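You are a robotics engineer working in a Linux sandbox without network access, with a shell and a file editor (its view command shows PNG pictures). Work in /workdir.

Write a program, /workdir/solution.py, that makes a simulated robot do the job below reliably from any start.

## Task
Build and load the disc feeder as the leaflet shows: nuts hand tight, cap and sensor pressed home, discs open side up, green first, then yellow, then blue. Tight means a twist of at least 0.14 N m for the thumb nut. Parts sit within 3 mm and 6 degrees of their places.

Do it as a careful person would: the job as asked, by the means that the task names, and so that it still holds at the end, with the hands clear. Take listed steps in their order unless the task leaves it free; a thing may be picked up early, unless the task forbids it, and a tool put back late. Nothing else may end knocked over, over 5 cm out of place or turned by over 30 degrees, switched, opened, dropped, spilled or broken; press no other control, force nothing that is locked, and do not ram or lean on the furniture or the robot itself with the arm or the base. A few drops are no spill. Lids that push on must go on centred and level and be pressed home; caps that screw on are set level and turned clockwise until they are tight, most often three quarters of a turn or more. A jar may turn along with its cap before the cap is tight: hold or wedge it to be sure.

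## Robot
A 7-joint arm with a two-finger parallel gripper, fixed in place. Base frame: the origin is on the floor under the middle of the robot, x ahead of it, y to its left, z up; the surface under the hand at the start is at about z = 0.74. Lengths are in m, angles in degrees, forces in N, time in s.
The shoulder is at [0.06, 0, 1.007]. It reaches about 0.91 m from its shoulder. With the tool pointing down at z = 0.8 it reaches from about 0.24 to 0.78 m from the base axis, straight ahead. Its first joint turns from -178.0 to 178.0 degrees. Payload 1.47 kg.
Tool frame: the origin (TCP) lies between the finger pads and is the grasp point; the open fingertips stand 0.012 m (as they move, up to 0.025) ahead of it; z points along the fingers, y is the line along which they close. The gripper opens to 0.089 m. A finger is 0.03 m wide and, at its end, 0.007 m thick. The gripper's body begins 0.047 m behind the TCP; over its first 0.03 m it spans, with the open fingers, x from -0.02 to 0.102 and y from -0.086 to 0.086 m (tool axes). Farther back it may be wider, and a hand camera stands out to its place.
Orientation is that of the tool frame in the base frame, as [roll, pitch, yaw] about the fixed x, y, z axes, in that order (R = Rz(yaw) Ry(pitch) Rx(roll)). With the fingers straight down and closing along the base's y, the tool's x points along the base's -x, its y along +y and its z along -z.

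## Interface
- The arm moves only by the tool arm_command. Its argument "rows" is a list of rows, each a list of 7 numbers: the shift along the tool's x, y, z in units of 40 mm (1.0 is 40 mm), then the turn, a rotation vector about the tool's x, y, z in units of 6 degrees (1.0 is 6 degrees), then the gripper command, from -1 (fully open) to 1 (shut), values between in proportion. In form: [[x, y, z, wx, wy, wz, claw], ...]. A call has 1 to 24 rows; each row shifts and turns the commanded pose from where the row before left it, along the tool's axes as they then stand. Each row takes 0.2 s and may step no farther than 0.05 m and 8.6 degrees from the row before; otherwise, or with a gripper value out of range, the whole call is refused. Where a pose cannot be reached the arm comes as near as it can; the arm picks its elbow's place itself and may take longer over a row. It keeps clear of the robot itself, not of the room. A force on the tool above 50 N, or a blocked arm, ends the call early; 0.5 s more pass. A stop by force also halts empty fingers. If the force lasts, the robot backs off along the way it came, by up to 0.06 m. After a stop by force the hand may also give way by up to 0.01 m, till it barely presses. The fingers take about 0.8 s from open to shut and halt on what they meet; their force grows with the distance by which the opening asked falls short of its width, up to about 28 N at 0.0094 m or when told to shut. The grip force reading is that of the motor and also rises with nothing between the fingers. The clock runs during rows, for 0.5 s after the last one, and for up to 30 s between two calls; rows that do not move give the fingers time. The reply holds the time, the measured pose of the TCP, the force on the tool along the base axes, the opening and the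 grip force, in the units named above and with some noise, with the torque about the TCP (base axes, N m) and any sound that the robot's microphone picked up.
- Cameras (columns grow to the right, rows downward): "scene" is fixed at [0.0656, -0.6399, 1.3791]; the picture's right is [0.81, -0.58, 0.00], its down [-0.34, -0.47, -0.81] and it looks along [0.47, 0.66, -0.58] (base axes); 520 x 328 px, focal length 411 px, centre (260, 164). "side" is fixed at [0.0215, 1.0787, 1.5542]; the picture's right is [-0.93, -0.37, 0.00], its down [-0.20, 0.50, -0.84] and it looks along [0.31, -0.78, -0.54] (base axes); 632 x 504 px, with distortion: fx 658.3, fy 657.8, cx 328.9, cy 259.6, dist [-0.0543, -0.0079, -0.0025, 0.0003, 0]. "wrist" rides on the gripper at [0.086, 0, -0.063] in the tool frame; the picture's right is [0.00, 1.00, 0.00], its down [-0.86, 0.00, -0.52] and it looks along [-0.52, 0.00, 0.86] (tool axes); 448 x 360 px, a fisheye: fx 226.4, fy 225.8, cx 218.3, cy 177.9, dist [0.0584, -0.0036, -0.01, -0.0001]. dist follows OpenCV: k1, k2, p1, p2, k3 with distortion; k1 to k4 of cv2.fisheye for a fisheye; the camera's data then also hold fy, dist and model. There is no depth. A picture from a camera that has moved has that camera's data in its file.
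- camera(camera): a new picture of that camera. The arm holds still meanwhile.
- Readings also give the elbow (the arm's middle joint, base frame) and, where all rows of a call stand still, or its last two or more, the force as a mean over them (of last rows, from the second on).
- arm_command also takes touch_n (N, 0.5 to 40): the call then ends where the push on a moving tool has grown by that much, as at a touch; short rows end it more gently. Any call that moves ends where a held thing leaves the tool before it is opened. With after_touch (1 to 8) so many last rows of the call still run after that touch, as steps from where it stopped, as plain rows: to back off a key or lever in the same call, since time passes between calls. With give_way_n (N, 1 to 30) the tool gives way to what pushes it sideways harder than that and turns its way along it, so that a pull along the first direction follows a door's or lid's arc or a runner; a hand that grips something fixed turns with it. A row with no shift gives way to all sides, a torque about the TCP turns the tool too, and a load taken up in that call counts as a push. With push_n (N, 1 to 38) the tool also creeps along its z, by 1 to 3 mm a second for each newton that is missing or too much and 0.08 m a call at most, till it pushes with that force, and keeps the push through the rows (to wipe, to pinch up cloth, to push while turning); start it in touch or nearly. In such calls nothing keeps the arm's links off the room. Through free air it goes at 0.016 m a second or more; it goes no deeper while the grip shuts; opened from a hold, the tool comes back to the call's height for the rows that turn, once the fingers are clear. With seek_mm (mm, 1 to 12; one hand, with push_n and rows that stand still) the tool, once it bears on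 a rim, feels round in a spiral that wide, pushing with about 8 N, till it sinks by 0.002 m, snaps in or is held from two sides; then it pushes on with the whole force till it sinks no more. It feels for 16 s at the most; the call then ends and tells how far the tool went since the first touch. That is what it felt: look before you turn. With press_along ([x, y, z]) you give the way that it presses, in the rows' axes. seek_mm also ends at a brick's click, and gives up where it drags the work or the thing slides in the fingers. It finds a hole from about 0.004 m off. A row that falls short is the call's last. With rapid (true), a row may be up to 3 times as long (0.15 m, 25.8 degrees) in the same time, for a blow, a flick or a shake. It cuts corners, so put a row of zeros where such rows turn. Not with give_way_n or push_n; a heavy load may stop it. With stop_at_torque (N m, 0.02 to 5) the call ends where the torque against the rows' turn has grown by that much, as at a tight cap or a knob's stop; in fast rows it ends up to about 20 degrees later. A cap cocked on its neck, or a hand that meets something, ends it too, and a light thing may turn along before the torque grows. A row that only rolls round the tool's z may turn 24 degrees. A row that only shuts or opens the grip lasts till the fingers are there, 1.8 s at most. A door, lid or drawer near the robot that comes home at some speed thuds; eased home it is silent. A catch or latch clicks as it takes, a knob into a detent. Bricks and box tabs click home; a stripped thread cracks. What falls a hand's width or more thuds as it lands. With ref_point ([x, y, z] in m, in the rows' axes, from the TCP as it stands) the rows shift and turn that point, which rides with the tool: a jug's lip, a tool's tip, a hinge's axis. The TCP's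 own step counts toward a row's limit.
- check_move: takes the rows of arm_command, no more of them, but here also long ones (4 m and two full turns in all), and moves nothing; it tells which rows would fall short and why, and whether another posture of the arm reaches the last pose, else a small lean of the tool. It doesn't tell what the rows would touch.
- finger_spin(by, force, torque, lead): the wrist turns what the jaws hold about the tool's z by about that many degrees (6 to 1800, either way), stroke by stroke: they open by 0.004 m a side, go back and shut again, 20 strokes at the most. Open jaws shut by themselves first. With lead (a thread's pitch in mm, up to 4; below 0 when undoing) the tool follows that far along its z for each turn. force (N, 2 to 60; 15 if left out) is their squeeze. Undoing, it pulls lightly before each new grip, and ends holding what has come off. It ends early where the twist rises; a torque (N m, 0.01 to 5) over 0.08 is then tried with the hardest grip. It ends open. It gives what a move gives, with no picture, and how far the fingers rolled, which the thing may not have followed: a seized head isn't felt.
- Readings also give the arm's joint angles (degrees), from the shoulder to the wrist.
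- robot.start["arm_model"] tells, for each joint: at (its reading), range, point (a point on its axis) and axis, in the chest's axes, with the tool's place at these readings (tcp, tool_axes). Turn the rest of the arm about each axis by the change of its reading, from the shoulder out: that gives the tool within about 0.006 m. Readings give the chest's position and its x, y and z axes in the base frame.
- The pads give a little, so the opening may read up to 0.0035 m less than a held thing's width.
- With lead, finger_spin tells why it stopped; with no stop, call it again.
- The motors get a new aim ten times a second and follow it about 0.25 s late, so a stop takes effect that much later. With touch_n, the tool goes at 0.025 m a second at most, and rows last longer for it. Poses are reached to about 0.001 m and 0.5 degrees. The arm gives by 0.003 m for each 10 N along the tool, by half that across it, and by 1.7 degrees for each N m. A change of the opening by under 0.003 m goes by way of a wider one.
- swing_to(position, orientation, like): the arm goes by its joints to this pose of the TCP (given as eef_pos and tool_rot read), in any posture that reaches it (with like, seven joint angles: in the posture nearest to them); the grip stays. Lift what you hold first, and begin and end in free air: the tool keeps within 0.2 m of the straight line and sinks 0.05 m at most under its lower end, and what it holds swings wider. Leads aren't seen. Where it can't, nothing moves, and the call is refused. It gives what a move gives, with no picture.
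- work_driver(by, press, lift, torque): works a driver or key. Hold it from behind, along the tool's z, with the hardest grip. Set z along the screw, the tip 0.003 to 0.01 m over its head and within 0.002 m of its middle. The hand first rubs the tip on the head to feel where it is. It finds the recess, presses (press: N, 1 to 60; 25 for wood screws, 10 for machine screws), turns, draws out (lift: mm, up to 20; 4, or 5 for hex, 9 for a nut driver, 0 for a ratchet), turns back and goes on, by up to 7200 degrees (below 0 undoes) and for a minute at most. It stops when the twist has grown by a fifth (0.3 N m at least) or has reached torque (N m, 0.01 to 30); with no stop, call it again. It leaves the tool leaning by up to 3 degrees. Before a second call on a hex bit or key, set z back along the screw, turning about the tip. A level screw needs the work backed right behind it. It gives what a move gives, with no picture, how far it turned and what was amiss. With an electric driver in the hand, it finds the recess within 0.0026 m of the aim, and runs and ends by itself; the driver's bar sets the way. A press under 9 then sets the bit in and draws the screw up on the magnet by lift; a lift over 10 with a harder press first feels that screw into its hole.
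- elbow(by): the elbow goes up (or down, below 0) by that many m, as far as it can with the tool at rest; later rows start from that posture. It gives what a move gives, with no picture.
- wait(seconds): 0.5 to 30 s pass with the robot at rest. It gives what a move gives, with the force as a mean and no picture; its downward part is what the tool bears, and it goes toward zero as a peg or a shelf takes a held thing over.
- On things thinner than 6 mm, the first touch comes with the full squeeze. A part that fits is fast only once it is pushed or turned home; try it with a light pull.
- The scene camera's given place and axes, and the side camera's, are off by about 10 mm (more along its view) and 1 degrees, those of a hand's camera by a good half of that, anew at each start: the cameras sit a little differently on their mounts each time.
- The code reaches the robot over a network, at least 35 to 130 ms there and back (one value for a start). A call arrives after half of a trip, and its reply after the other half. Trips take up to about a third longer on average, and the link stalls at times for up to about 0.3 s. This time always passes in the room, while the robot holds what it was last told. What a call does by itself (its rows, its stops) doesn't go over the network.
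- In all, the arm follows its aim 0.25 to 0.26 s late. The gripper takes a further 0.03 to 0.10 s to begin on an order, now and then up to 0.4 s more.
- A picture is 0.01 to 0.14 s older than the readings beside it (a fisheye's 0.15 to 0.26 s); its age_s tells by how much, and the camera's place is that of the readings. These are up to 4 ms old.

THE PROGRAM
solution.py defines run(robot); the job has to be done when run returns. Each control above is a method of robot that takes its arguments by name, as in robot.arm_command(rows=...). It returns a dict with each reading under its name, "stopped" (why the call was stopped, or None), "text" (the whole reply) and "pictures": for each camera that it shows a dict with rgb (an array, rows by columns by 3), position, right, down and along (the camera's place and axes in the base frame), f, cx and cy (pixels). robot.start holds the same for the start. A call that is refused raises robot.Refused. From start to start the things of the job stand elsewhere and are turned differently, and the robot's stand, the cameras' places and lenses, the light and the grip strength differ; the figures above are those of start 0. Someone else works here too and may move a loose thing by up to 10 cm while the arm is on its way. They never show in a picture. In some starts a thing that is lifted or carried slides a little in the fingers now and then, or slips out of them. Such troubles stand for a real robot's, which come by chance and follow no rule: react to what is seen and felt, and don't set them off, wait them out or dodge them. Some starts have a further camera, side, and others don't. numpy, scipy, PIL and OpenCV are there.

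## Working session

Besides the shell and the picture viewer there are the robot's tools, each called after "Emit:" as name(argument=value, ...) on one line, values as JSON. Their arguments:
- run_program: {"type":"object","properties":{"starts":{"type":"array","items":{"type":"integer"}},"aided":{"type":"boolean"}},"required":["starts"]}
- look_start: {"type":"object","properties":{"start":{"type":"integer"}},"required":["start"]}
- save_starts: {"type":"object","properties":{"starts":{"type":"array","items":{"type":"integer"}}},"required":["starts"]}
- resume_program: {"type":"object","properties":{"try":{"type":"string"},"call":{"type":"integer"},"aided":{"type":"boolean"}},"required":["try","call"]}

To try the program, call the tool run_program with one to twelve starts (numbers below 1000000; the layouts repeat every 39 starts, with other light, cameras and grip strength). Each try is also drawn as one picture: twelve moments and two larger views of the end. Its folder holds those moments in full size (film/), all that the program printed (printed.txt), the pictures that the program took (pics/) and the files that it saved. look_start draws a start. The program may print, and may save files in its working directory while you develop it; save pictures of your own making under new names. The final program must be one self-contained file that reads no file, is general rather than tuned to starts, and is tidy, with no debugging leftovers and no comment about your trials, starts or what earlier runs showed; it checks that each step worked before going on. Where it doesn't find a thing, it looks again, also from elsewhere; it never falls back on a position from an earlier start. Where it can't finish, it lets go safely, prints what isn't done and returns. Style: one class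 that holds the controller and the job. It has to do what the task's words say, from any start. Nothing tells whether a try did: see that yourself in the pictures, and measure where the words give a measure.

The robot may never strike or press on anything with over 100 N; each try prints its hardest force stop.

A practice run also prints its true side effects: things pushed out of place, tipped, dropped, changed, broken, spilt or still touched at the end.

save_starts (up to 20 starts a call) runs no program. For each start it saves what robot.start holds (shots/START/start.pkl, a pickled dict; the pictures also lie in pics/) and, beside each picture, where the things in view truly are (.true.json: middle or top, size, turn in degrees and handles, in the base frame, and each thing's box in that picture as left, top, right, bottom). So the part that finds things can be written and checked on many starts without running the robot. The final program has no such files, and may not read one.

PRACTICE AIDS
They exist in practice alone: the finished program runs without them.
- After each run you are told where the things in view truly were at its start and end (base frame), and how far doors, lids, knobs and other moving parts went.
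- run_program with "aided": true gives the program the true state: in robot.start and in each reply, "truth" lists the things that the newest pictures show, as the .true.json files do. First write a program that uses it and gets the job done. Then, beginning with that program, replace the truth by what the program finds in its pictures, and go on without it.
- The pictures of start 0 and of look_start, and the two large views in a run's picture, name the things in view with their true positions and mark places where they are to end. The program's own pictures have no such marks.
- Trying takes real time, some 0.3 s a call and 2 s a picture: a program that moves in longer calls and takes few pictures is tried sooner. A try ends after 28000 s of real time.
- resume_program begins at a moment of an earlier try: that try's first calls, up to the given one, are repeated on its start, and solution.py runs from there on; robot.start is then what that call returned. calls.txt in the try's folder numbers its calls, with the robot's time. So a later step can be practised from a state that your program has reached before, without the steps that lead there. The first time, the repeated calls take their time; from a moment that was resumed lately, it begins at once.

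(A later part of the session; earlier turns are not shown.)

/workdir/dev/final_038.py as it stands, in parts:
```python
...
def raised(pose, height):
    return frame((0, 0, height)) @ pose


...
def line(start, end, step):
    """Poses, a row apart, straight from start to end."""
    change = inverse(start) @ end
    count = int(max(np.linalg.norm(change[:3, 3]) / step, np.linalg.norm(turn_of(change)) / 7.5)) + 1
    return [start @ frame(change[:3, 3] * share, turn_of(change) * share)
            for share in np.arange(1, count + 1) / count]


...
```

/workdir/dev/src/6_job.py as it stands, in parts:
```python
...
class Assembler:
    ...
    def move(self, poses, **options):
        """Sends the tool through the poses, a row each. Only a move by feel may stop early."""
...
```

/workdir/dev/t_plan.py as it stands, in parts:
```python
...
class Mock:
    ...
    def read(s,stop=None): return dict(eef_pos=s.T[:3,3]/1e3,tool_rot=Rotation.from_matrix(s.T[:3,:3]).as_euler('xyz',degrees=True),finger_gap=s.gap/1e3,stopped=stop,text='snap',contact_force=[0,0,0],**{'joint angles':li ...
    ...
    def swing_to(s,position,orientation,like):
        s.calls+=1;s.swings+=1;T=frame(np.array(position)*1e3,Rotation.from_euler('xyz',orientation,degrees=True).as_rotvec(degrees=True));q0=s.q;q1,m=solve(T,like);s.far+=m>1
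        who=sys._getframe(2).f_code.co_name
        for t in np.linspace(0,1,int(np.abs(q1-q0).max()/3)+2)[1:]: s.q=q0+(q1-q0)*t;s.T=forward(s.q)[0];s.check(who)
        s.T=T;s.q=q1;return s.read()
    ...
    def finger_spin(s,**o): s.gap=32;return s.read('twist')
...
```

```bash
cd /workdir; grep -n "def " solution.py; ls; ls tries 2>/dev/null | tail -20
```

```text
24:def frame(shift=(0, 0, 0), turn=(0, 0, 0)):
32:def level(x, y, z, yaw=0.0):
36:def inverse(pose):
40:def apply(pose, points):
44:def turn_of(pose):
48:def yaw_of(pose):
52:def lean_of(pose):
57:def righting(direction):
63:def about(point, change):
68:def wrap(angle):
72:def distance(a, b):
77:def raised(pose, height):
81:def spread_over(points, count):
91:def stroke(start, end):
100:def loop(corners, z):
104:def circle(x, y, radius, z):
110:def rectangle(x0, x1, y0, y1):
114:def moved(pose, edges):
118:def solid(pose, half, is_round, bore, edges):
124:def block(x0, x1, y0, y1, z0, z1, bore=0, outline=None):
133:def peg(x, y, radius, z0, z1, bore=0, rims=None):
140:def rod(x0, x1, z, radius):
144:def surface_of(part, spacing):
154:def blot(pose, inner, outer):
160:def shape(solids, marks=(), blots=(), clear=False, spacing=2.0):
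168:def outline_from(model, eye):
182:def hides(model, points, eye, margin=-0.15):
204:def gap_to(model, points):
218:def clearance(points, things, limit):
228:def skyline(things, floor, margin=0):
230:    def cells(points):
285:def tray(length, width, height):
296:def fingertip(gap):
302:def fingers(gap):
323:def make_view(picture, tool, gap):
334:def project(view, points):
349:def sample(view, pixels):
354:def in_sight(view, points, screens):
367:def match_edges(view, model, pose, screens, reach):
413:def fit(model, start, views, slack, screens=(), reaches=(4, 2.5, 1.5, 1.5), pivot=None, mount_slack=None):
458:def fit_widely(model, pose, views, screens):
467:def colours(view, points, screens=()):
474:def painter(bench, paint):
487:def likeness(model, pose, views, paint, screens):
499:def blot_factor(model, pose, views, screens):
510:def lay_flat(view, plane, grid, screens):
523:def search(model, height, views, window, size, yaws=(0,), paint=None, screens=(), cell=2.0, count=1):
549:    def correlate(spectrum, points, values, turn):
572:def calibrate(views, guess):
588:    def misses(change):
607:def responses(view, model, paint):
619:def aspects(model, middle):
631:def rummager(model, middle, views, paint, ground, screens):
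644:    def rate(view, layers, turns, middles):
660:    def rummage(centre, ups, count):
689:def kind(model, core, paint, grips, goal, entry, fall=0, period=0, centre_x=0, least=0.2, reversible=False,
723:def nut(y):
727:def disc(paint, layer):
758:def plain_pose(part, pose):
767:def laid_flat(part, pose, ground):
784:def hand(position, yaw, tilt=0.0):
789:def azimuth(position):
793:def radius_of(position):
797:def twist_of(tool):
802:def wrist_of(tool):
807:def stretch(tool):
813:def posture(tool):
823:def forward(angles):
834:def solve(tool, like, rounds=30):
846:def room_to_mast(tool):
851:def in_reach(tool, margin=0):
859:def hull(tool, *gaps):
869:def line(start, end, step):
877:def arc(first, last, pull, swerve):
895:def bends(track):
911:def hand_depths(width):
917:def plan_release(part, in_hand, width):
934:def fitting_grips(part):
941:def righting_grips(part, place, floor):
964:def way_in(part, in_hand, width):
981:    def __init__(self, robot):
1001:    def tool(self):
1006:    def gap(self):
1010:    def bench(self):
1013:    def loose_parts(self):
1017:    def things(self, but=None, leaflet=True):
1022:    def ground(self, but):
1026:    def is_sunk(self, name, pose):
1031:    def is_over_seat(self, name):
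1036:    def move(self, poses, **options):
1052:    def set_fingers(self, opening):
1056:    def swing(self, pose, like=None):
1069:    def press(self, rows, shift=(0, 0, 0), **options):
1074:    def cloud(self, tool):
1079:    def is_free(self, tool):
1084:    def travel(self, end, lowest=0):
1116:    def look(self):
1122:    def hover(self, tool, lowest):
1134:    def look_from(self, eye, tilt, twist=0, back=0):
1142:    def survey(self):
1147:    def find_feeder(self):
1163:    def calibrate(self, views):
1169:    def find_furniture(self, views):
1182:    def follow_trays(self, views):
1190:    def explore(self):
1205:    def spot_upright(self, name, views):
1221:    def credit(self, name, pose, views):
1227:    def spot_fallen(self, name, views, centres):
1240:    def search_near(self, name, pose):
1255:    def find(self, name):
1270:    def settle(self, name, guess, views):
1274:        def lay(start):
1285:        def shuffle(start, step):
1295:    def inspect(self, name):
1305:    def is_home(self, name):
1319:    def is_loaded(self, name):
1334:    def rate(self, name, pose, in_hand, width, spares):
1362:    def plan_grip(self, name):
1377:    def plan_drag(self, name):
1393:    def plan_goal(self, name, in_hand, width):
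1406:    def plan_parking(self, name):
1428:    def point_at(self, tool):
1434:    def drag(self, tool, shift):
1441:    def choose_grip(self, name):
1451:    def reach_for(self, name, in_hand, width, spare):
1458:    def approach(self, name):
1481:    def pick(self, name, in_hand, width, spare):
1512:    def pads(self):
1520:    def check_hold(self):
1527:        def best_of(turns, slack):
1546:    def release(self, name, spare):
1553:    def park(self, name):
1564:    def bring(self, name):
1583:    def seat(self, name, goal):
1588:        def height():
1607:    def touching(self, name, point):
1612:    def press_home(self, name):
1621:    def tighten(self, name):
1636:    def put(self, name):
1649:    def recover(self, mishap):
1658:    def install(self, name):
1686:    def take_off(self, name):
1703:    def slide(self, name):
1710:    def centre(self, name):
1726:    def withdraw(self):
1737:    def work(self):
1751:def run(robot):
__pycache__
dev
pics
runs
shots
solution.py
start0
tmp
```

```bash
cd /workdir; sed -n 975,1066p solution.py; sed -n 1295,1333p solution.py
```

```text
class Assembler:
    """Controls the arm and does the job.

    A LookupError tells of a mishap after which a step is tried again. A RuntimeError ends the job.
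    """

    def __init__(self, robot):
        self.robot = robot
        self.reading = robot.start
        self.aim = self.tool  # the commanded pose
        self.opening = OPEN  # the commanded opening
        self.mount = MOUNT  # the hand camera's pose on the tool
        self.feeder = None
        self.bench_colour = None
        self.leaflet = []  # as (model, pose), like the furniture
        self.furniture = []
        self.places = {}  # the pose of each part
        self.left = list(PARTS)  # the parts still to be fitted; the first is in work
        self.views = []  # close views of the part in work as it now lies
        self.misses = []  # tool poses at which a grip on it has failed
        self.fast = False  # whether it is known to be fastened, or needs no fastening
        self.held, self.in_hand, self.width = None, None, None

    # The state of things

    @property
    def tool(self):
        turn = Rotation.from_euler('xyz', self.reading['tool_rot'], degrees=True).as_rotvec(degrees=True)
        return frame(1000 * np.array(self.reading['eef_pos']), turn)

    @property
    def gap(self):
        return 1000 * self.reading['finger_gap']

    @property
    def bench(self):
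        return self.feeder[2, 3]

    def loose_parts(self):
        """The parts that lie about, as (model, pose)."""
        return [(PARTS[name].model, pose) for name, pose in self.places.items() if name in self.left[1:]]

    def things(self, but=None, leaflet=True):
        """What stands on the bench, as (model, pose)."""
        parts = [(PARTS[name].model, pose) for name, pose in self.places.items() if name not in (but, self.held)]
        return self.furniture + parts + (self.leaflet if leaflet else [])

    def ground(self, but):
        """A function that gives the height of what a part would lie on."""
        return skyline(self.things(but, leaflet=False), self.bench)

    def is_sunk(self, name, pose):
        """Whether a part at this pose would reach into the bench or into another thing."""
        points = apply(pose, PARTS[name].corners)
        return min(points[:, 2].min() - self.bench, clearance(points, self.things(but=name), 0)) < -4

    def is_over_seat(self, name):
        return name in self.places and distance(self.places[name], self.feeder @ PARTS[name].goal) < 25

    # Moving

    def move(self, poses, **options):
        """Sends the tool through the poses, a row each. Only a move by feel may stop early."""
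        claw = float(np.clip(1 - 2 * self.opening / OPEN, -1, 1))
        for first in range(0, len(poses), 24):
            batch = [self.aim] + poses[first:first + 24]
            steps = [inverse(a) @ b for a, b in zip(batch, batch[1:])]
            rows = [np.r_[step[:3, 3] / 40, turn_of(step) / 6, claw].round(6).tolist() for step in steps]
            self.reading = self.robot.arm_command(rows=rows, **options)
            error = inverse(self.tool) @ batch[-1]
            early = self.reading['stopped'] or np.linalg.norm(np.r_[error[:3, 3], 2 * turn_of(error)]) > 10
            self.aim = self.tool if early or 'push_n' in options else batch[-1]
            if early and not options:
                raise LookupError(self.reading['stopped'] or 'the arm fell short')
            if early:
                return

    def set_fingers(self, opening):
        self.opening = min(opening, OPEN)
        self.move([self.aim] * 2)

    def swing(self, pose, like=None):
        """Goes to a pose by the joints, which is more exact than going by rows."""
        like = self.reading['joint angles'] if like is None else like.tolist()
        angles = Rotation.from_matrix(pose[:3, :3]).as_euler('xyz', degrees=True)
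        try:
            self.reading = self.robot.swing_to(position=(pose[:3, 3] / 1000).tolist(), orientation=angles.tolist(),
                                               like=like)
        except self.robot.Refused:
            return self.move(line(self.aim, pose, 10))
        self.aim = self.tool if self.reading['stopped'] else pose
        if self.reading['stopped'] or np.linalg.norm(self.reading['contact_force']) > 6:
    def inspect(self, name):
        """Looks at a loose part from where the hand is, and corrects its place."""
        model = PARTS[name].model
        self.views.append(self.look())
        pose = self.settle(name, self.places[name], self.views).pose
        newest = fit(model, pose, self.views[-1:], np.full(6, 0.01), self.things(but=name), reaches=(1.5,))
        if newest.support < 0.33:
            raise LookupError(f'the {name} is not where it was')
        self.places[name] = pose

    def is_home(self, name):
        """Looks whether a part sits in its place on the feeder."""
        part, goal = PARTS[name], self.feeder @ PARTS[name].goal
        if part.model is DISC:
            return self.is_loaded(name)
        for twist in (None, -70, 70):
            view = self.look() if twist is None else self.look_from(apply(goal, part.middle), 0, twist, 200)
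            found = fit(part.model, goal, [view], (0.5, 0.5, 3, 1, 1, 1), self.things(but=name))
            error = np.r_[(inverse(goal) @ found.pose)[:3, 3], lean_of(found.pose)]
            if found.support > 0.35 and (np.abs(error) < (2, 2, 3, 4)).all():
                self.places[name] = goal
                return True
        return False

    def is_loaded(self, name):
        """Looks down the tube whether a disc lies on its layer, open side up, and notes where."""
        goal = self.feeder @ PARTS[name].goal
        screens = [(model, pose) for model, pose in self.things(but=name) if not model.clear]
        for height in (232, 250, 275):
            view = self.look_from(apply(self.feeder, (STUD_X, 0, height)), 10)
            found = max((fit(DISC, goal @ frame((x, 0, 0)), [view], (2, 1, 3, 1, 1, 1), screens)
                         for x in range(-9, 10, 3)), key=lambda found: found.support)
            if found.support > 0.48 and abs(found.pose[2, 3] - goal[2, 3]) < 6 and lean_of(found.pose) < 4:
                self.places[name] = level(*found.pose[:2, 3], goal[2, 3])
                return True
        return False

    # Planning
```

```bash
cd /workdir; sed -n 1456,1752p solution.py
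```

```text
        self.travel(tool @ frame((0, 0, -way_in(PARTS[name], in_hand, width))))

    def approach(self, name):
        """Takes the hand to a loose part, looking at it on the way. Returns the grip, as plan_grip does."""
        part = PARTS[name]
        in_hand, width, spare = self.choose_grip(name)
        tool = self.places[name] @ inverse(in_hand)
        self.misses.append(tool)
        if part.model is SENSOR and lean_of(self.places[name]) < 20 and tool[2, 2] < -0.99:
            tool = min((self.places[name] @ inverse(grip) for _, grip, _ in fitting_grips(part)[:2]),
                       key=lambda facing: abs(twist_of(facing)))
        self.hover(tool @ frame((0, 0, -way_in(part, in_hand, width) - 45)), 95)
        self.inspect(name)
        self.misses.pop()
        for _ in range(3):
            in_hand, width, spare = self.choose_grip(name)
            before = self.places[name]
            self.reach_for(name, in_hand, width, spare)
            self.inspect(name)
            if not part.period:
                self.places[name] = self.places[name] @ level(0, 0, 0, yaw_of(inverse(self.places[name]) @ before))
            if np.abs(apply(self.places[name], part.corners) - apply(before, part.corners)).max() < 6:
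                return in_hand, width, spare
        raise LookupError(f'the {name} lies otherwise than it seemed')

    def pick(self, name, in_hand, width, spare):
        """Grips the part that the hand is over, measures it and lifts it. Lets go of one that is fast."""
        part, place = PARTS[name], self.places[name]
        tool, back = place @ inverse(in_hand), frame((0, 0, -way_in(part, in_hand, width)))
        self.swing(tool @ back)
        self.move(line(self.aim, tool, 8), touch_n=6)
        if np.linalg.norm((self.tool - tool)[:3, 3]) > 3.5:
            self.move(line(self.aim, tool @ back, 10))
            raise LookupError(f'the fingers met something on the way to the {name}')
        self.set_fingers(width - 12)
        in_bore = part.model is BRIDGE and abs(in_hand[1, 3]) > 30  # That bore is stepped, so the width is unsure.
        if abs(self.gap - width) > (8 if in_bore else 3.5):
            self.set_fingers(width + spare)
            self.move(line(self.aim, tool @ back, 10))
            raise LookupError(f'the fingers missed the {name}')
        self.held, self.width, self.views = name, self.gap, []
        x, _, z = (inverse(self.tool) @ place)[:3, 3]
        y = np.sign(in_hand[1, 3]) * (BRIDGE.high[1] - self.gap / 2) if in_bore else in_hand[1, 3]
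        self.in_hand = frame((x, y, z), turn_of(in_hand))
        view = self.look()
        found = fit(part.model, view.tool @ self.in_hand, [view], (1.5, 0.5, 0.05, 0.1, 0.1, 0.3), self.things(),
                    (3, 1.5, 1.5), self.pads())
        self.in_hand = inverse(view.tool) @ found.pose
        self.move(line(self.aim, raised(self.aim, 12), 4), touch_n=14)
        if self.reading['stopped']:
            self.release(name, spare)
            if not self.is_over_seat(name):
                raise LookupError(f'the {name} did not come up')
            self.fast = part.model is not NUT
        self.misses.pop()

    def pads(self):
        """An upright frame where the fingers touch the held part, with y the way they close."""
        points, tip = apply(self.in_hand, PARTS[self.held].corners), fingertip(self.width)
        x, y, z = points.T
        touching = points[(np.abs(x) < 16) & (np.abs(y) > self.width / 2 - 2) & (z < tip)]
        centre = touching.mean(0) if len(touching) else (0, 0, tip - 7)
        return level(*apply(self.tool, centre), azimuth(self.tool[:3, 3]) + twist_of(self.tool))

    def check_hold(self):
        """Measures how the held part now lies in the fingers. Returns how far it has slid, or None if unseen."""
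        view, part, others, pads = self.look(), PARTS[self.held], self.things(), self.pads()
        if abs(self.gap - self.width) > 4:
            raise LookupError(f'the {self.held} has left the fingers')
        rolls = (0, -12, 12) if part.model is CYLINDER else (0,)

        def best_of(turns, slack):
            starts = [pads @ frame((0, 0, -down), turn) @ inverse(pads) @ view.tool @ self.in_hand
                      for down in (0, 3, 6, 9) for turn in turns]
            return max((fit(part.model, start, [view], slack, others, (5, 3, 1.5, 1.5), pads) for start in starts),
                       key=lambda found: found.support)

        steady = best_of([(0, 0, 0)], (0.05, 0.1, 3, 0.05, 0.05, 0.05))
        turned = best_of([(roll, pitch, 0) for roll in rolls for pitch in (0, -7, 7, -14, 14)],
                         (0.2, 0.2, 3, max(rolls) + 0.2, 5, max(rolls) / 4 + 0.2))
        found = turned if turned.support > steady.support + 0.06 else steady
        if found.support < 0.3:
            return None
        if part.model is SENSOR:
            other_way = found.pose @ level(0, 0, 0, 180)
            if blot_factor(SENSOR, other_way, [view], others) > 1.5 * blot_factor(SENSOR, found.pose, [view], others):
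                found.pose = other_way
        before, self.in_hand = self.in_hand, inverse(view.tool) @ found.pose
        return np.abs(apply(self.in_hand, part.corners) - apply(before, part.corners)).max()

    def release(self, name, spare):
        """Opens the fingers and draws them back."""
        self.places[name], back = self.tool @ self.in_hand, way_in(PARTS[name], self.in_hand, self.width)
        self.held = None
        self.set_fingers(self.width + spare)
        self.move(line(self.aim, self.aim @ frame((0, 0, -back)), 10))

    def park(self, name):
        """Sets the held part down, as near to upright as the hand can turn it."""
        tool = self.plan_parking(name)
        self.travel(raised(tool, 18))
        if (self.check_hold() or 0) > 1:
            tool = self.plan_parking(name)
            self.travel(raised(tool, 18))
        self.move(line(self.aim, raised(tool, -1), 4), touch_n=3)
        self.release(name, 14)
        self.places[name] = plain_pose(PARTS[name], laid_flat(PARTS[name], self.places[name], self.ground(name)))

    def bring(self, name):
        """Carries the held part to just over its seat. Returns its goal, or None if the grip won't do."""
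        entry = PARTS[name].entry
        for height in (15, 3, 3, 3, 3):
            goal = self.plan_goal(name, self.in_hand, self.width)
            if goal is None:
                return None
            tool = raised(goal, entry + height) @ inverse(self.in_hand)
            if height > 3 or np.linalg.norm(turn_of(inverse(self.aim) @ tool)) > 20:
                self.travel(raised(tool, 15 - height))
            if height == 3:
                self.swing(tool)
            slid = self.check_hold()
            if slid is None:
                return None
            if height == 3 and slid < 1:
                return goal
        return None

    def seat(self, name, goal):
        """Feeds the held part onto its seat by feel. Returns whether it got there."""
        part = PARTS[name]
        proud = 7.1 if part.model is NUT else 3.5 if part.snaps else 1.5

        def height():
            """How far above its goal the part is. Notes whether it was heard to snap in."""
            if abs(self.gap - self.width) > 4:
                raise LookupError(f'the {name} has left the fingers')
            if part.snaps and 'snap' in self.reading['text']:
                self.fast = True
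            return 0 if part.snaps and self.fast else (self.tool @ self.in_hand - goal)[2, 3]

        if part.model is DISC:
            self.move(line(self.aim, goal @ inverse(self.in_hand), 4), touch_n=4)
        else:
            self.press(6 + part.entry // 2, push_n=6)
        if height() > proud:
            self.press(6, push_n=12 if part.snaps else 8, seek_mm=3)
        if part.model is NUT and height() < 3.7:  # Only upside down does a nut slide over the thread.
            self.in_hand = self.in_hand @ about(part.middle, frame(turn=(180, 0, 0)))
            return False
        return height() <= proud

    def touching(self, name, point):
        """The tool's pose with its shut fingers upright on a point of a part that is in its place."""
        tips = self.feeder @ PARTS[name].goal @ frame(np.add(point, (0, 0, fingertip(0))))
        return min((tips @ hand((0, 0, 0), yaw) for yaw in (90, -90)), key=lambda tool: abs(twist_of(tool)))

    def press_home(self, name):
        """Presses on the top of a part that snaps on. Returns whether it was heard to snap."""
        tool = self.touching(name, (0, 0, PARTS[name].model.high[2]))
        self.point_at(tool)
        self.move(line(self.aim, raised(tool, -15), 1), touch_n=28)
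        snapped = 'snap' in self.reading['text']
        self.move(line(self.aim, raised(tool, 12), 6), touch_n=15)
        return snapped

    def tighten(self, name):
        """Screws down a nut that sits on its stud. Returns whether it came tight."""
        stud = apply(self.feeder @ PARTS[name].goal, (0, 0, 3 + fingertip(22)))
        self.set_fingers(32)
        self.travel(hand(stud + (0, 0, 25), azimuth(stud)))
        for height in (6, 3, 1, 0, 0, 0):
            self.swing(hand(stud + (0, 0, height), azimuth(stud) + twist_of(self.aim)))
            self.reading = self.robot.finger_spin(by=1440, force=25, torque=0.2, lead=1.0)
            self.aim, self.opening = self.tool, self.gap
            if self.reading['stopped']:
                break
        tight = 'twist' in (self.reading['stopped'] or '')
        self.move(line(self.aim, raised(self.aim, 30), 10))
        return tight

    def put(self, name):
        """Fits the held part and lets it go. Returns False if it has to be gripped anew."""
        for _ in range(2):
            goal = self.bring(name)
            if goal is None:
                break
            above = raised(goal, PARTS[name].entry + 15) @ inverse(self.in_hand)
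            if self.seat(name, goal):
                self.release(name, 45 if PARTS[name].model is DISC else 9)
                return True
            self.move(line(self.aim, above, 8), touch_n=20)
        return False

    def recover(self, mishap):
        """Takes stock after a mishap."""
        print(f'Trying again: {mishap}.')
        self.reading = self.robot.wait(seconds=0.5)
        self.aim = self.tool
        if self.held and abs(self.gap - self.width) > 4:
            self.places[self.held], self.held = self.tool @ self.in_hand, None
        self.move(line(self.aim, raised(self.aim, 12), 6), touch_n=15)

    def install(self, name):
        """Gets a part into its place, wherever it lies and whatever befalls it on the way."""
        part, lost = PARTS[name], name not in self.places
        self.views, self.misses, self.fast = [], [], not (part.snaps or part.model is NUT)
        for _ in range(20):
            try:
                if lost:
                    if self.fast and self.is_over_seat(name) and self.is_home(name):
                        return
                    self.find(name)
                    lost = False
                if not self.held:
                    self.pick(name, *self.approach(name))
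                if self.held and not self.put(name):
                    self.park(name)
                    continue
                if not self.fast:
                    self.fast = self.press_home(name) if part.snaps else self.tighten(name)
                self.opening = OPEN
                self.move(line(self.aim, raised(self.aim, 25), 12))
                if self.fast and self.is_home(name):
                    return
                lost, self.fast = True, not (part.snaps or part.model is NUT)
            except LookupError as mishap:
                self.recover(mishap)
                lost = not self.held
        raise RuntimeError(f'the {name} could not be fitted')

    def take_off(self, name):
        """Takes a part off the feeder and stands it aside."""
        self.views, self.misses = [], []
        for _ in range(4):
            try:
                if not self.held:
                    if not self.is_home(name):
                        return self.find(name)
                    grip = self.choose_grip(name)
                    self.reach_for(name, *grip)
                    self.pick(name, *grip)
                if self.held:
                    return self.park(name)
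            except LookupError as mishap:
                self.recover(mishap)
        raise RuntimeError(f'the {name} could not be taken off')

    def slide(self, name):
        """Draws the lowest disc toward its place with the shut fingers, through the bore of the bridge."""
        offset = apply(inverse(self.feeder @ PARTS[name].goal), self.places[name][:3, 3])[:2]
        x, y = offset * (1 + 0.8 / np.linalg.norm(offset))  # The fingers give a little before the disc follows.
        start = np.clip(x - 4 * np.sign(x), -6, 6)
        self.drag(self.touching(name, (start, 0, 24)), self.feeder[:3, :3] @ (np.clip(start - x, -6, 6) - start, -y, 0))

    def centre(self, name):
        """If the lowest disc has bounced along the channel, takes the tube off again and puts the disc right."""
        goal = self.feeder @ PARTS[name].goal
        if distance(self.places[name], goal) < STRAY:
            return
        self.left.insert(0, 'tube')
        self.take_off('tube')
        for _ in range(4):
            try:
                self.slide(name)
                if self.is_loaded(name) and distance(self.places[name], goal) < 0.8 * STRAY:
                    return
            except LookupError as mishap:
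                self.recover(mishap)
        print(f'The {name} still lies {distance(self.places[name], goal):.1f} mm off its place.')

    def withdraw(self):
        """Sets down what is still held, and takes the hand clear."""
        try:
            if self.held:
                self.park(self.held)
        except (LookupError, RuntimeError):
            if abs(self.gap - self.width) < 4:
                self.move(line(self.aim, raised(self.aim, self.bench - self.aim[2, 3]), 8), touch_n=3)
            self.set_fingers(self.width + 14)
        self.move(line(self.aim, raised(self.aim, 70), 20), touch_n=15)

    def work(self):
        try:
            self.explore()
            while self.left:
                self.install(self.left[0])
                if self.left.pop(0) == 'green disc':
                    self.centre('green disc')
        except (LookupError, RuntimeError) as trouble:
            print(f'Stopped: {trouble}. Not fitted: {", ".join(self.left)}.')
        else:
            print('The feeder is built and loaded.')
        self.withdraw()


def run(robot):
    Assembler(robot).work()
```

```bash
cd /workdir; ls runs | tail -30; for d in runs/038*; do echo $d; grep -c finger_spin $d/calls.txt; done; grep finger_spin runs/038*282/calls.txt | cut -c1-300
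```

```text
036_start206
036_start207
036_start209
036_start212
036_start222
037_start235
037_start236
037_start237
037_start239
037_start241
037_start242
037_start244
037_start245
037_start246
037_start248
037_start251
037_start261
038_start268
038_start273
038_start277
038_start279
038_start282
038_start283
038_start286
038_start288
038_start289
038_start292
038_start294
038_start304
039_start282
runs/038_start268
6
runs/038_start273
6
runs/038_start277
6
runs/038_start279
6
runs/038_start282
12
runs/038_start283
6
runs/038_start286
6
runs/038_start288
6
runs/038_start289
6
runs/038_start292
6
runs/038_start294
6
runs/038_start304
6
363 626.8 s finger_spin
365 687.1 s finger_spin
367 751.5 s finger_spin
369 814.3 s finger_spin
371 874.2 s finger_spin
373 927.9 s finger_spin
412 1039.0 s finger_spin
414 1108.8 s finger_spin
416 1173.7 s finger_spin
418 1236.0 s finger_spin
420 1298.2 s finger_spin
422 1367.5 s finger_spin
```

```bash
cd /workdir; cat runs/039_start282/printed.txt | cut -c1-900; ls runs/039_start282; tail -30 runs/039_start282/calls.txt; ls dev; cat dev/build.sh
```

```text
start | time_s: 1299.0 ; eef_pos: [0.5054, 0.4452, 0.8256] ; tool_rot: [-180.0, 0.2, -8.2] ; contact_force: [0.5, -0.8, 0.0] ; wrist_torque: [-0.01, 0.0, 0.01] ; finger_gap: 0.0326 ; grasp_force: 0.1 ;  ... ['elbow: [0.2146, 0.1613, 1.2003]', 'chest position: [0.0001, 0.0, 1.0072]', 'chest axes: [[1.0, 0.0, 0.0], [0.0, 1.0, 0.0], [0.0, 0.0, 1.0]]']
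f25 t.2 | time_s: 1347.9 ; eef_pos: [0.5054, 0.446, 0.825] ; tool_rot: [179.5, 0.2, -51.4] ; contact_force: [-0.8, 0.2, -0.3] ; mean force: [-0.07, -0.39, 0.04] ; wrist_torque: [-0.01, 0.0, 0.02] ; finger_gap: 0.0333 ; grasp_force: 0.1 ;  ... ['chest axes: [[1.0, 0.0, 0.0], [0.0, 1.0, 0.0], [0.0, 0.0, 1.0]]', 'fingers rolled: 400.0', 'strokes: 7']
shut | time_s: 1351.1 ; eef_pos: [0.5056, 0.4452, 0.8257] ; tool_rot: [-180.0, 0.0, -8.0] ; contact_force: [0.2, 2.5, 0.2] ; mean force: [0.56, 2.01, -0.02] ; wrist_torque: [0.09, -0.02, 0.02] ; finger_gap: 0.0213 ; grasp_force: 20.5 ;  ... ["joints allow a turn about the tool's z of: [140.0, -250.0]", 'chest position: [0.0001, 0.0001, 1.0072]', 'chest axes: [[1.0, 0.0, 0.0], [0.0, 1.0, -0.0001], [0.0, 0.0001, 1.0]]']
turn [0.04, -0.03, 0.1] 20.7 0.0221
turn [0.03, -0.04, 0.04] 20.4 0.0214
turn [0.04, -0.02, 0.16] 20.9 0.0214
turn [-0.09, 0.11, -0.02] 20.3 0.0222
60 0.2 [0.505, 0.4459, 0.8251] None ['chest axes: [[1.0, 0.0, 0.0], [0.0, 1.0, 0.0], [0.0, 0.0, 1.0]]', 'fingers rolled: 300.0', 'strokes: 4']
25 0.17 [0.5112, 0.4435, 0.8334] the grip shut on nothing ['fingers rolled: 92.0', 'strokes: 3', 'stopped: the grip shut on nothing']
60 0.17 [0.5037, 0.446, 0.834] the jaws are shut, and hold nothing ['fingers rolled: 0.0', 'strokes: 0', 'stopped: the jaws are shut, and hold nothing']
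25 0.15 [0.503, 0.4479, 0.8341] the grip shut on nothing ['fingers rolled: 130.0', 'strokes: 2', 'stopped: the grip shut on nothing']
25 0.12 [0.5054, 0.4462, 0.8334] the jaws are shut, and hold nothing ['fingers rolled: 0.0', 'strokes: 0', 'stopped: the jaws are shut, and hold nothing']
calls.txt
film
film.png
printed.txt
solution.py
410 976.0 s swing_to
411 976.8 s swing_to
412 1039.0 s finger_spin
413 1040.0 s swing_to
414 1108.8 s finger_spin
415 1109.6 s swing_to
416 1173.7 s finger_spin
417 1174.5 s swing_to
418 1236.0 s finger_spin
419 1236.8 s swing_to
420 1298.2 s finger_spin
421 1299.0 s swing_to
422 1347.9 s finger_spin
423 1349.5 s swing_to
424 1351.1 s arm_command
425 1352.3 s arm_command
426 1353.5 s arm_command
427 1354.7 s arm_command
428 1355.9 s arm_command
429 1357.3 s arm_command
430 1358.8 s swing_to
431 1390.2 s finger_spin
432 1391.7 s swing_to
433 1445.8 s finger_spin
434 1447.5 s swing_to
435 1449.5 s finger_spin
436 1452.1 s swing_to
437 1472.0 s finger_spin
438 1473.6 s swing_to
439 1475.7 s finger_spin
an1.py
ba.py
build.sh
crop.py
data.py
debug.py
ed.py
exp1.py
exp2.py
exp3.py
exp4.py
exp5.py
feed0.py
final_036.py
final_037.py
final_038.py
lib0.py
m_base.py
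m_base2.py
m_base3.py
m_base4.py
m_parts.py
meas.py
mont.py
ortho.py
refine.py
replay.py
resume.py
show.py
sol.py
src
src_013
src_020
src_021
src_026
src_027
src_029
src_034
stats.py
sum.sh
surv.py
surv_filled.py
t10.py
t11.py
t2.py
t3.py
t4.py
t5.py
t6.py
t7.py
t8.py
t9.py
t_cal.py
t_col.py
t_cyl.py
t_det.py
t_fall.py
t_fur.py
t_nut.py
t_nut2.py
t_plan.py
t_room.py
t_surv.py
t_tray.py
t_tray2.py
t_tray3.py
t_why.py
#!/bin/sh
# build.sh            -> dev/sol.py only
# build.sh dev [drops seed] -> solution.py with logging (drops: python set of part names)
# build.sh final      -> solution.py clean
cd /workdir; cat dev/src/[0-9]_*.py > dev/sol.py
if [ "$1" = dev ]; then sed "s/DROPSET/${2:-set()}/;s/SEED/${3:-0}/" dev/debug.py | cat dev/sol.py - > solution.py; fi
if [ "$1" = final ]; then grep -v 'self\.note(' dev/sol.py > solution.py; fi
printf '\n\nAssembler.note = lambda self, *w: None\n' >> dev/sol.py
```

```bash
cd /workdir; grep -rh -i "rolled\|twist" runs/0[0-3]*/printed.txt | sed 's/[0-9.]\+/N/g' | cut -c1-260 | sort | uniq -c | sort -rn | head -20
```

```text
      2 N N [N, N, N] the jaws are shut, and hold nothing ['fingers rolled: N', 'strokes: N', 'stopped: the jaws are shut, and hold nothing']
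      2 N N [N, N, N] the grip shut on nothing ['fingers rolled: N', 'strokes: N', 'stopped: the grip shut on nothing']
      1 fN tN | time_s: N ; eef_pos: [N, N, N] ; tool_rot: [N, N, -N] ; contact_force: [-N, N, -N] ; mean force: [-N, -N, N] ; wrist_torque: [-N, N, N] ; finger_gap: N ; grasp_force: N ;  N ['chest axes: [[N, N, N], [N, N, N], [N, N, N]]', 'fingers rolled: N', 'stroke
      1 N N [N, N, N] None ['chest axes: [[N, N, N], [N, N, N], [N, N, N]]', 'fingers rolled: N', 'strokes: N']
```

```bash
cd /workdir; cat runs/039_start282/solution.py | tail -50; grep -n -i "finger_spin\|spin" dev/debug.py | head; grep -h -i "spin\|tight" runs/03[0-6]*/printed.txt | cut -c1-300 | head -30
```

```text
import numpy as np
def run(robot):
    def show(tag,r): print(tag,'|',r['text'].replace('\n',' ; ')[:700].split('joint angles')[0], '...', r['text'].split('\n')[-3:], flush=True)
    r=robot.start; show('start',r); p,o=r['eef_pos'],r['tool_rot']
    show('f25 t.2',robot.finger_spin(by=400,force=25,torque=0.2,lead=1.0))
    r=robot.swing_to(position=p,orientation=o,like=r['joint angles'])
    r=robot.arm_command(rows=[[0,0,0,0,0,0,1]]*3); show('shut',r)
    for k in range(4):
        r=robot.arm_command(rows=[[0,0,0,0,0,0.7,1]]*3); print('turn',r['wrist_torque'],r['grasp_force'],r['finger_gap'])
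    r=robot.arm_command(rows=[[0,0,0,0,0,0,0.3]]*3)
    for f,t in ((60,0.2),(25,0.17),(60,0.17),(25,0.15),(25,0.12)):
        r=robot.swing_to(position=p,orientation=o,like=r['joint angles'])
        r=robot.finger_spin(by=300,force=f,torque=t,lead=1.0); print(f,t,r['eef_pos'],r['stopped'],r['text'].split('\n')[-3:])
```

```bash
cd /workdir; for d in runs/03[5-8]*; do echo -n "$d: "; awk '/finger_spin/{printf "%.0f ", $2-prev} {prev=$2}' $d/calls.txt; echo; done; grep -n "^NUT\b\|^NUT =" -A8 solution.py; sed -n 720,730p solution.py
```

```text
runs/035_start110: 62 59 33 62 59 32 
runs/036_start196: 
runs/036_start197: 
runs/036_start198: 
runs/036_start200: 
runs/036_start202: 
runs/036_start203: 
runs/036_start205: 
runs/036_start206: 
runs/036_start207: 
runs/036_start209: 
runs/036_start212: 
runs/036_start222: 
runs/037_start235: 64 59 32 62 59 34 
runs/037_start236: 62 80 20 62 59 32 
runs/037_start237: 62 70 20 62 60 33 
runs/037_start239: 62 59 33 62 59 33 
runs/037_start241: 62 59 62 62 70 20 
runs/037_start242: 62 60 33 62 59 24 
runs/037_start244: 
runs/037_start245: 62 60 33 63 60 32 
runs/037_start246: 62 60 33 62 59 24 
runs/037_start248: 62 59 33 62 59 32 
runs/037_start251: 62 59 35 62 60 33 
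runs/037_start261: 62 62 43 61 59 33 
runs/038_start268: 62 59 33 62 69 20 
runs/038_start273: 61 60 33 61 60 34 
runs/038_start277: 62 60 35 62 60 32 
runs/038_start279: 62 59 34 62 59 24 
runs/038_start282: 62 59 64 62 59 53 62 69 64 62 61 68 
runs/038_start283: 62 59 32 62 59 32 
runs/038_start286: 62 59 33 62 60 36 
runs/038_start288: 61 60 34 62 59 32 
runs/038_start289: 60 69 21 62 59 33 
runs/038_start292: 62 70 20 62 59 32 
runs/038_start294: 62 60 32 62 60 34 
runs/038_start304: 62 59 33 60 69 20 
274:NUT = shape([peg(0, 0, 10.8, 0, 11.9, bore=3.2, rims=[(4.2, 0), (10.8, 0), (10.8, 11.9), (3.2, 11.9)])])
275-TUBE = shape([peg(0, 0, 25.1, 0, 79.7, bore=21.3)], clear=True)
276-DISC = shape([peg(0, 0, 19.8, 0.5, 24, bore=15.2, rims=[(19.8, 0.5), (19.8, 24), (15.2, 24), (15.2, 4.8)]),
277-              peg(0, 0, 15.5, 0.5, 4.8, rims=[])], blots=[blot(frame((0, 0, 24)), (11, 11), (17.5, 17.5))])
278-LEAFLET = shape([solid(frame((0, side * 47, 132), (side * 20, 0, 0)), (210, 1.5, 141), False, 0, NO_EDGES)
279-                 for side in (-1, 1)],
280-                [loop(rectangle(-210, 210, -96.5, 96.5), 0.5)]
281-                + [stroke((x, y, 0.5), (x, 0, 265)) for x in (-210, 210) for y in (-96.5, 96.5)], spacing=8)
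282-LEAFLET_FOOT = shape([block(-210, 210, 0, 14, -4, 2, outline=[])], [stroke((-210, 0, 2), (210, 0, 2))])
        corners=np.r_[spread_over(model.edges[:, :3], 250), model.skin[:80]])


def nut(y):
    return kind(NUT, (11, 11, 6), ((-0.1, 0.04, -0.29), (0.8, 0.12, 0.16)), [(0, 0, 22, 2.5)], (STUD_X, y, 57), 8)


def disc(paint, layer):
    return kind(DISC, (20, 20, 12), paint, [(0, 0, 40, 11), (0, 0, 40, 14.5)], (STUD_X, 0, 14 + 24 * layer), 9,
                fall=104 - 24 * layer)
```

```bash
cd /workdir; cat > solution.py <<'EOF'
def run(robot):
    r = robot.start
    p = r['eef_pos']
    for t in (0.16, 0.18):
        r = robot.finger_spin(by=360, force=25, torque=t, lead=1.0)
        print(t, '|', r['text'].replace('\n', ' ; '), flush=True)
        r = robot.swing_to(position=p, orientation=[180, 0, r['tool_rot'][2]], like=r['joint angles'])
EOF
```

```text
(no output)
```

Emit:
resume_program(try="038_start282", call=421)

```text
start 282: the program ran to its end; ended at 1342 s after 4 calls; force stops 0; side effects: none; picture: runs/040_start282/film.png
truly, at the start (base frame, m): pusher block middle [0.18, 0.648, 0.763], turned -50.0 degrees; air cylinder middle [0.251, 0.617, 0.761], turned 40.0 degrees; magazine bridge middle [0.609, 0.219, 0.752], turned -153.0 degrees; magazine tube middle [0.777, 0.487, 0.78], turned 20.0 degrees; test disc middle [0.27, 0.426, 0.752], turned 119.0 degrees; test disc middle [0.215, 0.781, 0.756], turned -92.0 degrees; test disc middle [0.111, 0.457, 0.752], turned -16.0 degrees; light sensor middle [0.685, 0.118, 0.757], turned -92.0 degrees; thumb nut middle [0.542, 0.119, 0.75], turned -103.0 degrees; thumb nut middle [0.339, 0.364, 0.746], turned -111.0 degrees; pivot cap middle [0.056, 0.54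, 0.748], turned -125.0 degrees; kitting tray middle [0.607, 0.221, 0.746], turned -45.0 degrees
truly, at the end (base frame, m): pusher block middle [0.429, 0.453, 0.773], turned -45.0 degrees; air cylinder middle [0.376, 0.507, 0.787], turned -45.0 degrees; magazine bridge middle [0.47, 0.411, 0.789], turned -45.0 degrees; magazine tube middle [0.777, 0.487, 0.78], turned 20.0 degrees; test disc middle [0.27, 0.426, 0.752], turned 119.0 degrees; test disc middle [0.215, 0.781, 0.756], turned -92.0 degrees; test disc middle [0.111, 0.457, 0.752], turned -16.0 degrees; light sensor middle [0.551, 0.395, 0.771], turned -45.0 degrees; thumb nut middle [0.436, 0.376, 0.803], turned -122.0 degrees; thumb nut middle [0.505, 0.445, 0.803], turned -144.0 degrees; pivot cap middle [0.335, 0.546, 0.794], turned -83.0 degrees; kitting tray middle [0.607, 0.221, 0.746], turned -45.0 degrees; leaflet middle [0.538, 0.719, 0.873], turned -42.0 degrees; kitting tray middle [0.199, 0.651, 0.746], turned -41.0 degrees
0.16 | time_s: 1310.3 ; eef_pos: [0.5055, 0.4452, 0.8255] ; tool_rot: [-179.9, 0.2, -12.8] ; contact_force: [0.5, 0.2, -0.2] ; mean force: [-0.19, 0.06, -0.08] ; wrist_torque: [0.0, -0.01, 0.0] ; finger_gap: 0.0326 ; grasp_force: 0.0 ; joint angles: [47.8, 39.6, -3.9, 84.5, 3.2, 56.1, 55.9] ; elbow: [0.2152, 0.1677, 1.2003] ; chest position: [0.0001, 0.0, 1.0072] ; chest axes: [[1.0, 0.0, 0.0], [0.0, 1.0, 0.0], [0.0, 0.0, 1.0]] ; fingers rolled: 2.0 ; strokes: 2 ; stopped: the twist at the wrist rose to the torque asked for
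0.18 | time_s: 1341.2 ; eef_pos: [0.5047, 0.4455, 0.8249] ; tool_rot: [179.9, 0.3, -11.8] ; contact_force: [0.4, -0.3, -0.3] ; mean force: [0.03, -0.02, -0.09] ; wrist_torque: [-0.01, -0.01, 0.03] ; finger_gap: 0.0326 ; grasp_force: 0.2 ; joint angles: [45.2, 39.6, -0.3, 84.3, 0.5, 56.3, 56.6] ; elbow: [0.2171, 0.1595, 1.1995] ; chest position: [0.0001, 0.0, 1.0072] ; chest axes: [[1.0, 0.0, 0.0], [0.0, 1.0, 0.0], [0.0, 0.0, 1.0]] ; fingers rolled: 360.0 ; strokes: 4
```

```bash
cd /workdir; cp dev/final_038.py solution.py; ls runs | tail -2; cat runs/040*/printed.txt
```

```text
039_start282
040_start282
0.16 | time_s: 1310.3 ; eef_pos: [0.5055, 0.4452, 0.8255] ; tool_rot: [-179.9, 0.2, -12.8] ; contact_force: [0.5, 0.2, -0.2] ; mean force: [-0.19, 0.06, -0.08] ; wrist_torque: [0.0, -0.01, 0.0] ; finger_gap: 0.0326 ; grasp_force: 0.0 ; joint angles: [47.8, 39.6, -3.9, 84.5, 3.2, 56.1, 55.9] ; elbow: [0.2152, 0.1677, 1.2003] ; chest position: [0.0001, 0.0, 1.0072] ; chest axes: [[1.0, 0.0, 0.0], [0.0, 1.0, 0.0], [0.0, 0.0, 1.0]] ; fingers rolled: 2.0 ; strokes: 2 ; stopped: the twist at the wrist rose to the torque asked for
0.18 | time_s: 1341.2 ; eef_pos: [0.5047, 0.4455, 0.8249] ; tool_rot: [179.9, 0.3, -11.8] ; contact_force: [0.4, -0.3, -0.3] ; mean force: [0.03, -0.02, -0.09] ; wrist_torque: [-0.01, -0.01, 0.03] ; finger_gap: 0.0326 ; grasp_force: 0.2 ; joint angles: [45.2, 39.6, -0.3, 84.3, 0.5, 56.3, 56.6] ; elbow: [0.2171, 0.1595, 1.1995] ; chest position: [0.0001, 0.0, 1.0072] ; chest axes: [[1.0, 0.0, 0.0], [0.0, 1.0, 0.0], [0.0, 0.0, 1.0]] ; fingers rolled: 360.0 ; strokes: 4
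```

```bash
cd /workdir; grep -n "touch_n=14\|touch_n=1[0-9]" dev/src_0*/6_job.py | head -20; sed -n 1,22p solution.py; grep -n "def tighten" -A16 dev/src/6_job.py; cat dev/src/[0-9]_*.py | grep -v 'self\.note(' | cmp - dev/final_038.py && echo src_same
```

```text
dev/src_020/6_job.py:432:        self.move(line(self.aim, raised(self.aim, 12), 4), touch_n=14)
dev/src_020/6_job.py:607:        self.move(line(self.aim, raised(self.aim, 70), 20), touch_n=15)
dev/src_021/6_job.py:448:        self.move(line(self.aim, raised(self.aim, 12), 4), touch_n=14)
dev/src_021/6_job.py:577:        self.move(line(self.aim, raised(self.aim, 12), 6), touch_n=15)
dev/src_021/6_job.py:621:        self.move(line(self.aim, raised(self.aim, 70), 20), touch_n=15)
dev/src_026/6_job.py:471:        self.move(line(self.aim, raised(self.aim, 12), 4), touch_n=14)
dev/src_026/6_job.py:600:        self.move(line(self.aim, raised(self.aim, 12), 6), touch_n=15)
dev/src_026/6_job.py:695:        self.move(line(self.aim, raised(self.aim, 70), 20), touch_n=15)
dev/src_027/6_job.py:481:        self.move(line(self.aim, raised(self.aim, 12), 4), touch_n=14)
dev/src_027/6_job.py:610:        self.move(line(self.aim, raised(self.aim, 12), 6), touch_n=15)
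dev/src_027/6_job.py:705:        self.move(line(self.aim, raised(self.aim, 70), 20), touch_n=15)
dev/src_029/6_job.py:490:        self.move(line(self.aim, raised(self.aim, 12), 4), touch_n=14)
dev/src_029/6_job.py:607:        self.move(line(self.aim, raised(tool, 12), 6), touch_n=15)
dev/src_029/6_job.py:646:        self.move(line(self.aim, raised(self.aim, 12), 6), touch_n=15)
dev/src_029/6_job.py:730:        self.move(line(self.aim, raised(self.aim, 70), 20), touch_n=15)
dev/src_034/6_job.py:539:        self.move(line(self.aim, raised(self.aim, 12), 4), touch_n=14)
dev/src_034/6_job.py:653:        self.move(line(self.aim, raised(tool, 12), 6), touch_n=15)
dev/src_034/6_job.py:692:        self.move(line(self.aim, raised(self.aim, 12), 6), touch_n=15)
dev/src_034/6_job.py:772:        self.move(line(self.aim, raised(self.aim, 70), 20), touch_n=15)
"""Builds and loads the disc feeder.

The hand camera finds the feeder and the parts by laying edge models on its pictures. Each part is
gripped upright, measured in the fingers, fed onto its seat by feel and checked in a picture. A part
that is out of reach or has fallen over is first stood upright on a tray.

Lengths are in mm and angles in degrees. A pose is a 4 x 4 matrix. Every thing has its origin at the
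middle of its foot. The feeder's x runs along the channel, from the post toward the sensor.
"""
from functools import lru_cache
from itertools import product
from types import SimpleNamespace

import cv2
import numpy as np
from scipy import fft
from scipy.optimize import least_squares
from scipy.spatial import cKDTree
from scipy.spatial.transform import Rotation


# ---------------------------------------------------------------------------------------------- poses
668:    def tighten(self, name):
669-        """Screws down a nut that sits on its stud. Returns whether it came tight."""
670-        stud = apply(self.feeder @ PARTS[name].goal, (0, 0, 3 + fingertip(22)))
671-        self.set_fingers(32)
672-        self.travel(hand(stud + (0, 0, 25), azimuth(stud)))
673-        for height in (6, 3, 1, 0, 0, 0):
674-            self.swing(hand(stud + (0, 0, height), azimuth(stud) + twist_of(self.aim)))
675-            self.reading = self.robot.finger_spin(by=1440, force=25, torque=0.2, lead=1.0)
676-            self.aim, self.opening = self.tool, self.gap
677-            self.note('spun', self.tool[:3, 3] - stud, self.reading['text'].split('\n')[-1][:200])
678-            if self.reading['stopped']:
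679-                break
680-        tight = 'twist' in (self.reading['stopped'] or '')
681-        self.move(line(self.aim, raised(self.aim, 30), 10))
682-        return tight
683-
684-    def put(self, name):
src_same
```

```bash
cd /workdir; ls runs | sed 's/.*start//' | sort -n | uniq | tr '\n' ' '; echo; for d in runs/038* runs/037*; do echo "$d $(tail -1 $d/calls.txt) $(wc -l < $d/printed.txt)"; done; nproc
```

```text
0 1 2 3 4 5 6 7 8 9 10 12 14 17 18 27 31 34 37 39 42 43 44 45 46 47 48 50 52 54 55 57 58 59 60 61 62 63 64 65 70 76 82 103 106 107 108 110 111 112 113 114 116 123 135 196 197 198 200 202 203 205 206 207 209 212 222 235 236 237 239 241 242 244 245 246 248 251 261 268 273 277 279 282 283 286 288 289 292 294 304 
runs/038_start268 647 1252.4 s arm_command 2
runs/038_start273 593 1130.8 s arm_command 2
runs/038_start277 506 1056.9 s arm_command 2
runs/038_start279 487 956.0 s arm_command 1
runs/038_start282 1210 2854.3 s arm_command 21
runs/038_start283 609 1169.7 s arm_command 2
runs/038_start286 587 1198.2 s arm_command 2
runs/038_start288 559 1065.4 s arm_command 1
runs/038_start289 542 1027.1 s arm_command 1
runs/038_start292 501 1055.5 s arm_command 2
runs/038_start294 504 1023.0 s arm_command 1
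runs/038_start304 729 1403.2 s arm_command 3
runs/037_start235 612 1148.0 s arm_command 1
runs/037_start236 642 1208.2 s arm_command 2
runs/037_start237 493 987.2 s arm_command 1
runs/037_start239 683 1270.7 s arm_command 3
runs/037_start241 519 1031.2 s arm_command 1
runs/037_start242 513 1020.6 s arm_command 2
runs/037_start244 881 1931.2 s arm_command 21
runs/037_start245 770 1354.8 s arm_command 3
runs/037_start246 581 1090.0 s arm_command 2
runs/037_start248 691 1323.5 s arm_command 2
runs/037_start251 580 1095.7 s arm_command 2
runs/037_start261 609 1177.1 s arm_command 2
2
```

```bash
cd /workdir; cp -r dev/src dev/src_038; python3 - <<'EOF'
p='dev/src/6_job.py'
s=open(p).read()
def rep(a,b):
    global s
    assert s.count(a)==1,(a,s.count(a))
    s=s.replace(a,b)
rep('''        """Screws down a nut that sits on its stud. Returns whether it came tight."""
''','''        """Screws down a nut that sits on its stud. Returns whether it came tight.

        A weak grip slips before the full twist, so the later turns ask for less, but never for under 0.14 N m.
        """
''')
rep("        for height in (6, 3, 1, 0, 0, 0):\n","        for height, twist in (6, 0.2), (3, 0.2), (1, 0.2), (0, 0.175), (0, 0.16), (0, 0.15), (0, 0.145):\n")
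rep("finger_spin(by=1440, force=25, torque=0.2, lead=1.0)","finger_spin(by=1440, force=25, torque=twist, lead=1.0)")
rep("self.move(line(self.aim, raised(self.aim, 12), 4), touch_n=14)","self.move(line(self.aim, raised(self.aim, 12), 4), touch_n=11)")
open(p,'w').write(s)
EOF
dev/build.sh final; diff solution.py dev/final_038.py; python3 -m pyflakes solution.py 2>&1 | head; python3 -c "import solution; print('ok')"; awk 'length>120' solution.py | wc -l; cp solution.py dev/final_041.py
```

```text
1504c1504
<         self.move(line(self.aim, raised(self.aim, 12), 4), touch_n=11)
---
>         self.move(line(self.aim, raised(self.aim, 12), 4), touch_n=14)
1622,1625c1622
<         """Screws down a nut that sits on its stud. Returns whether it came tight.
< 
<         A weak grip slips before the full twist, so the later turns ask for less, but never for under 0.14 N m.
<         """
---
>         """Screws down a nut that sits on its stud. Returns whether it came tight."""
1629c1626
<         for height, twist in (6, 0.2), (3, 0.2), (1, 0.2), (0, 0.175), (0, 0.16), (0, 0.15), (0, 0.145):
---
>         for height in (6, 3, 1, 0, 0, 0):
1631c1628
<             self.reading = self.robot.finger_spin(by=1440, force=25, torque=twist, lead=1.0)
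---
>             self.reading = self.robot.finger_spin(by=1440, force=25, torque=0.2, lead=1.0)
python3.13: No module named pyflakes
ok
0
```

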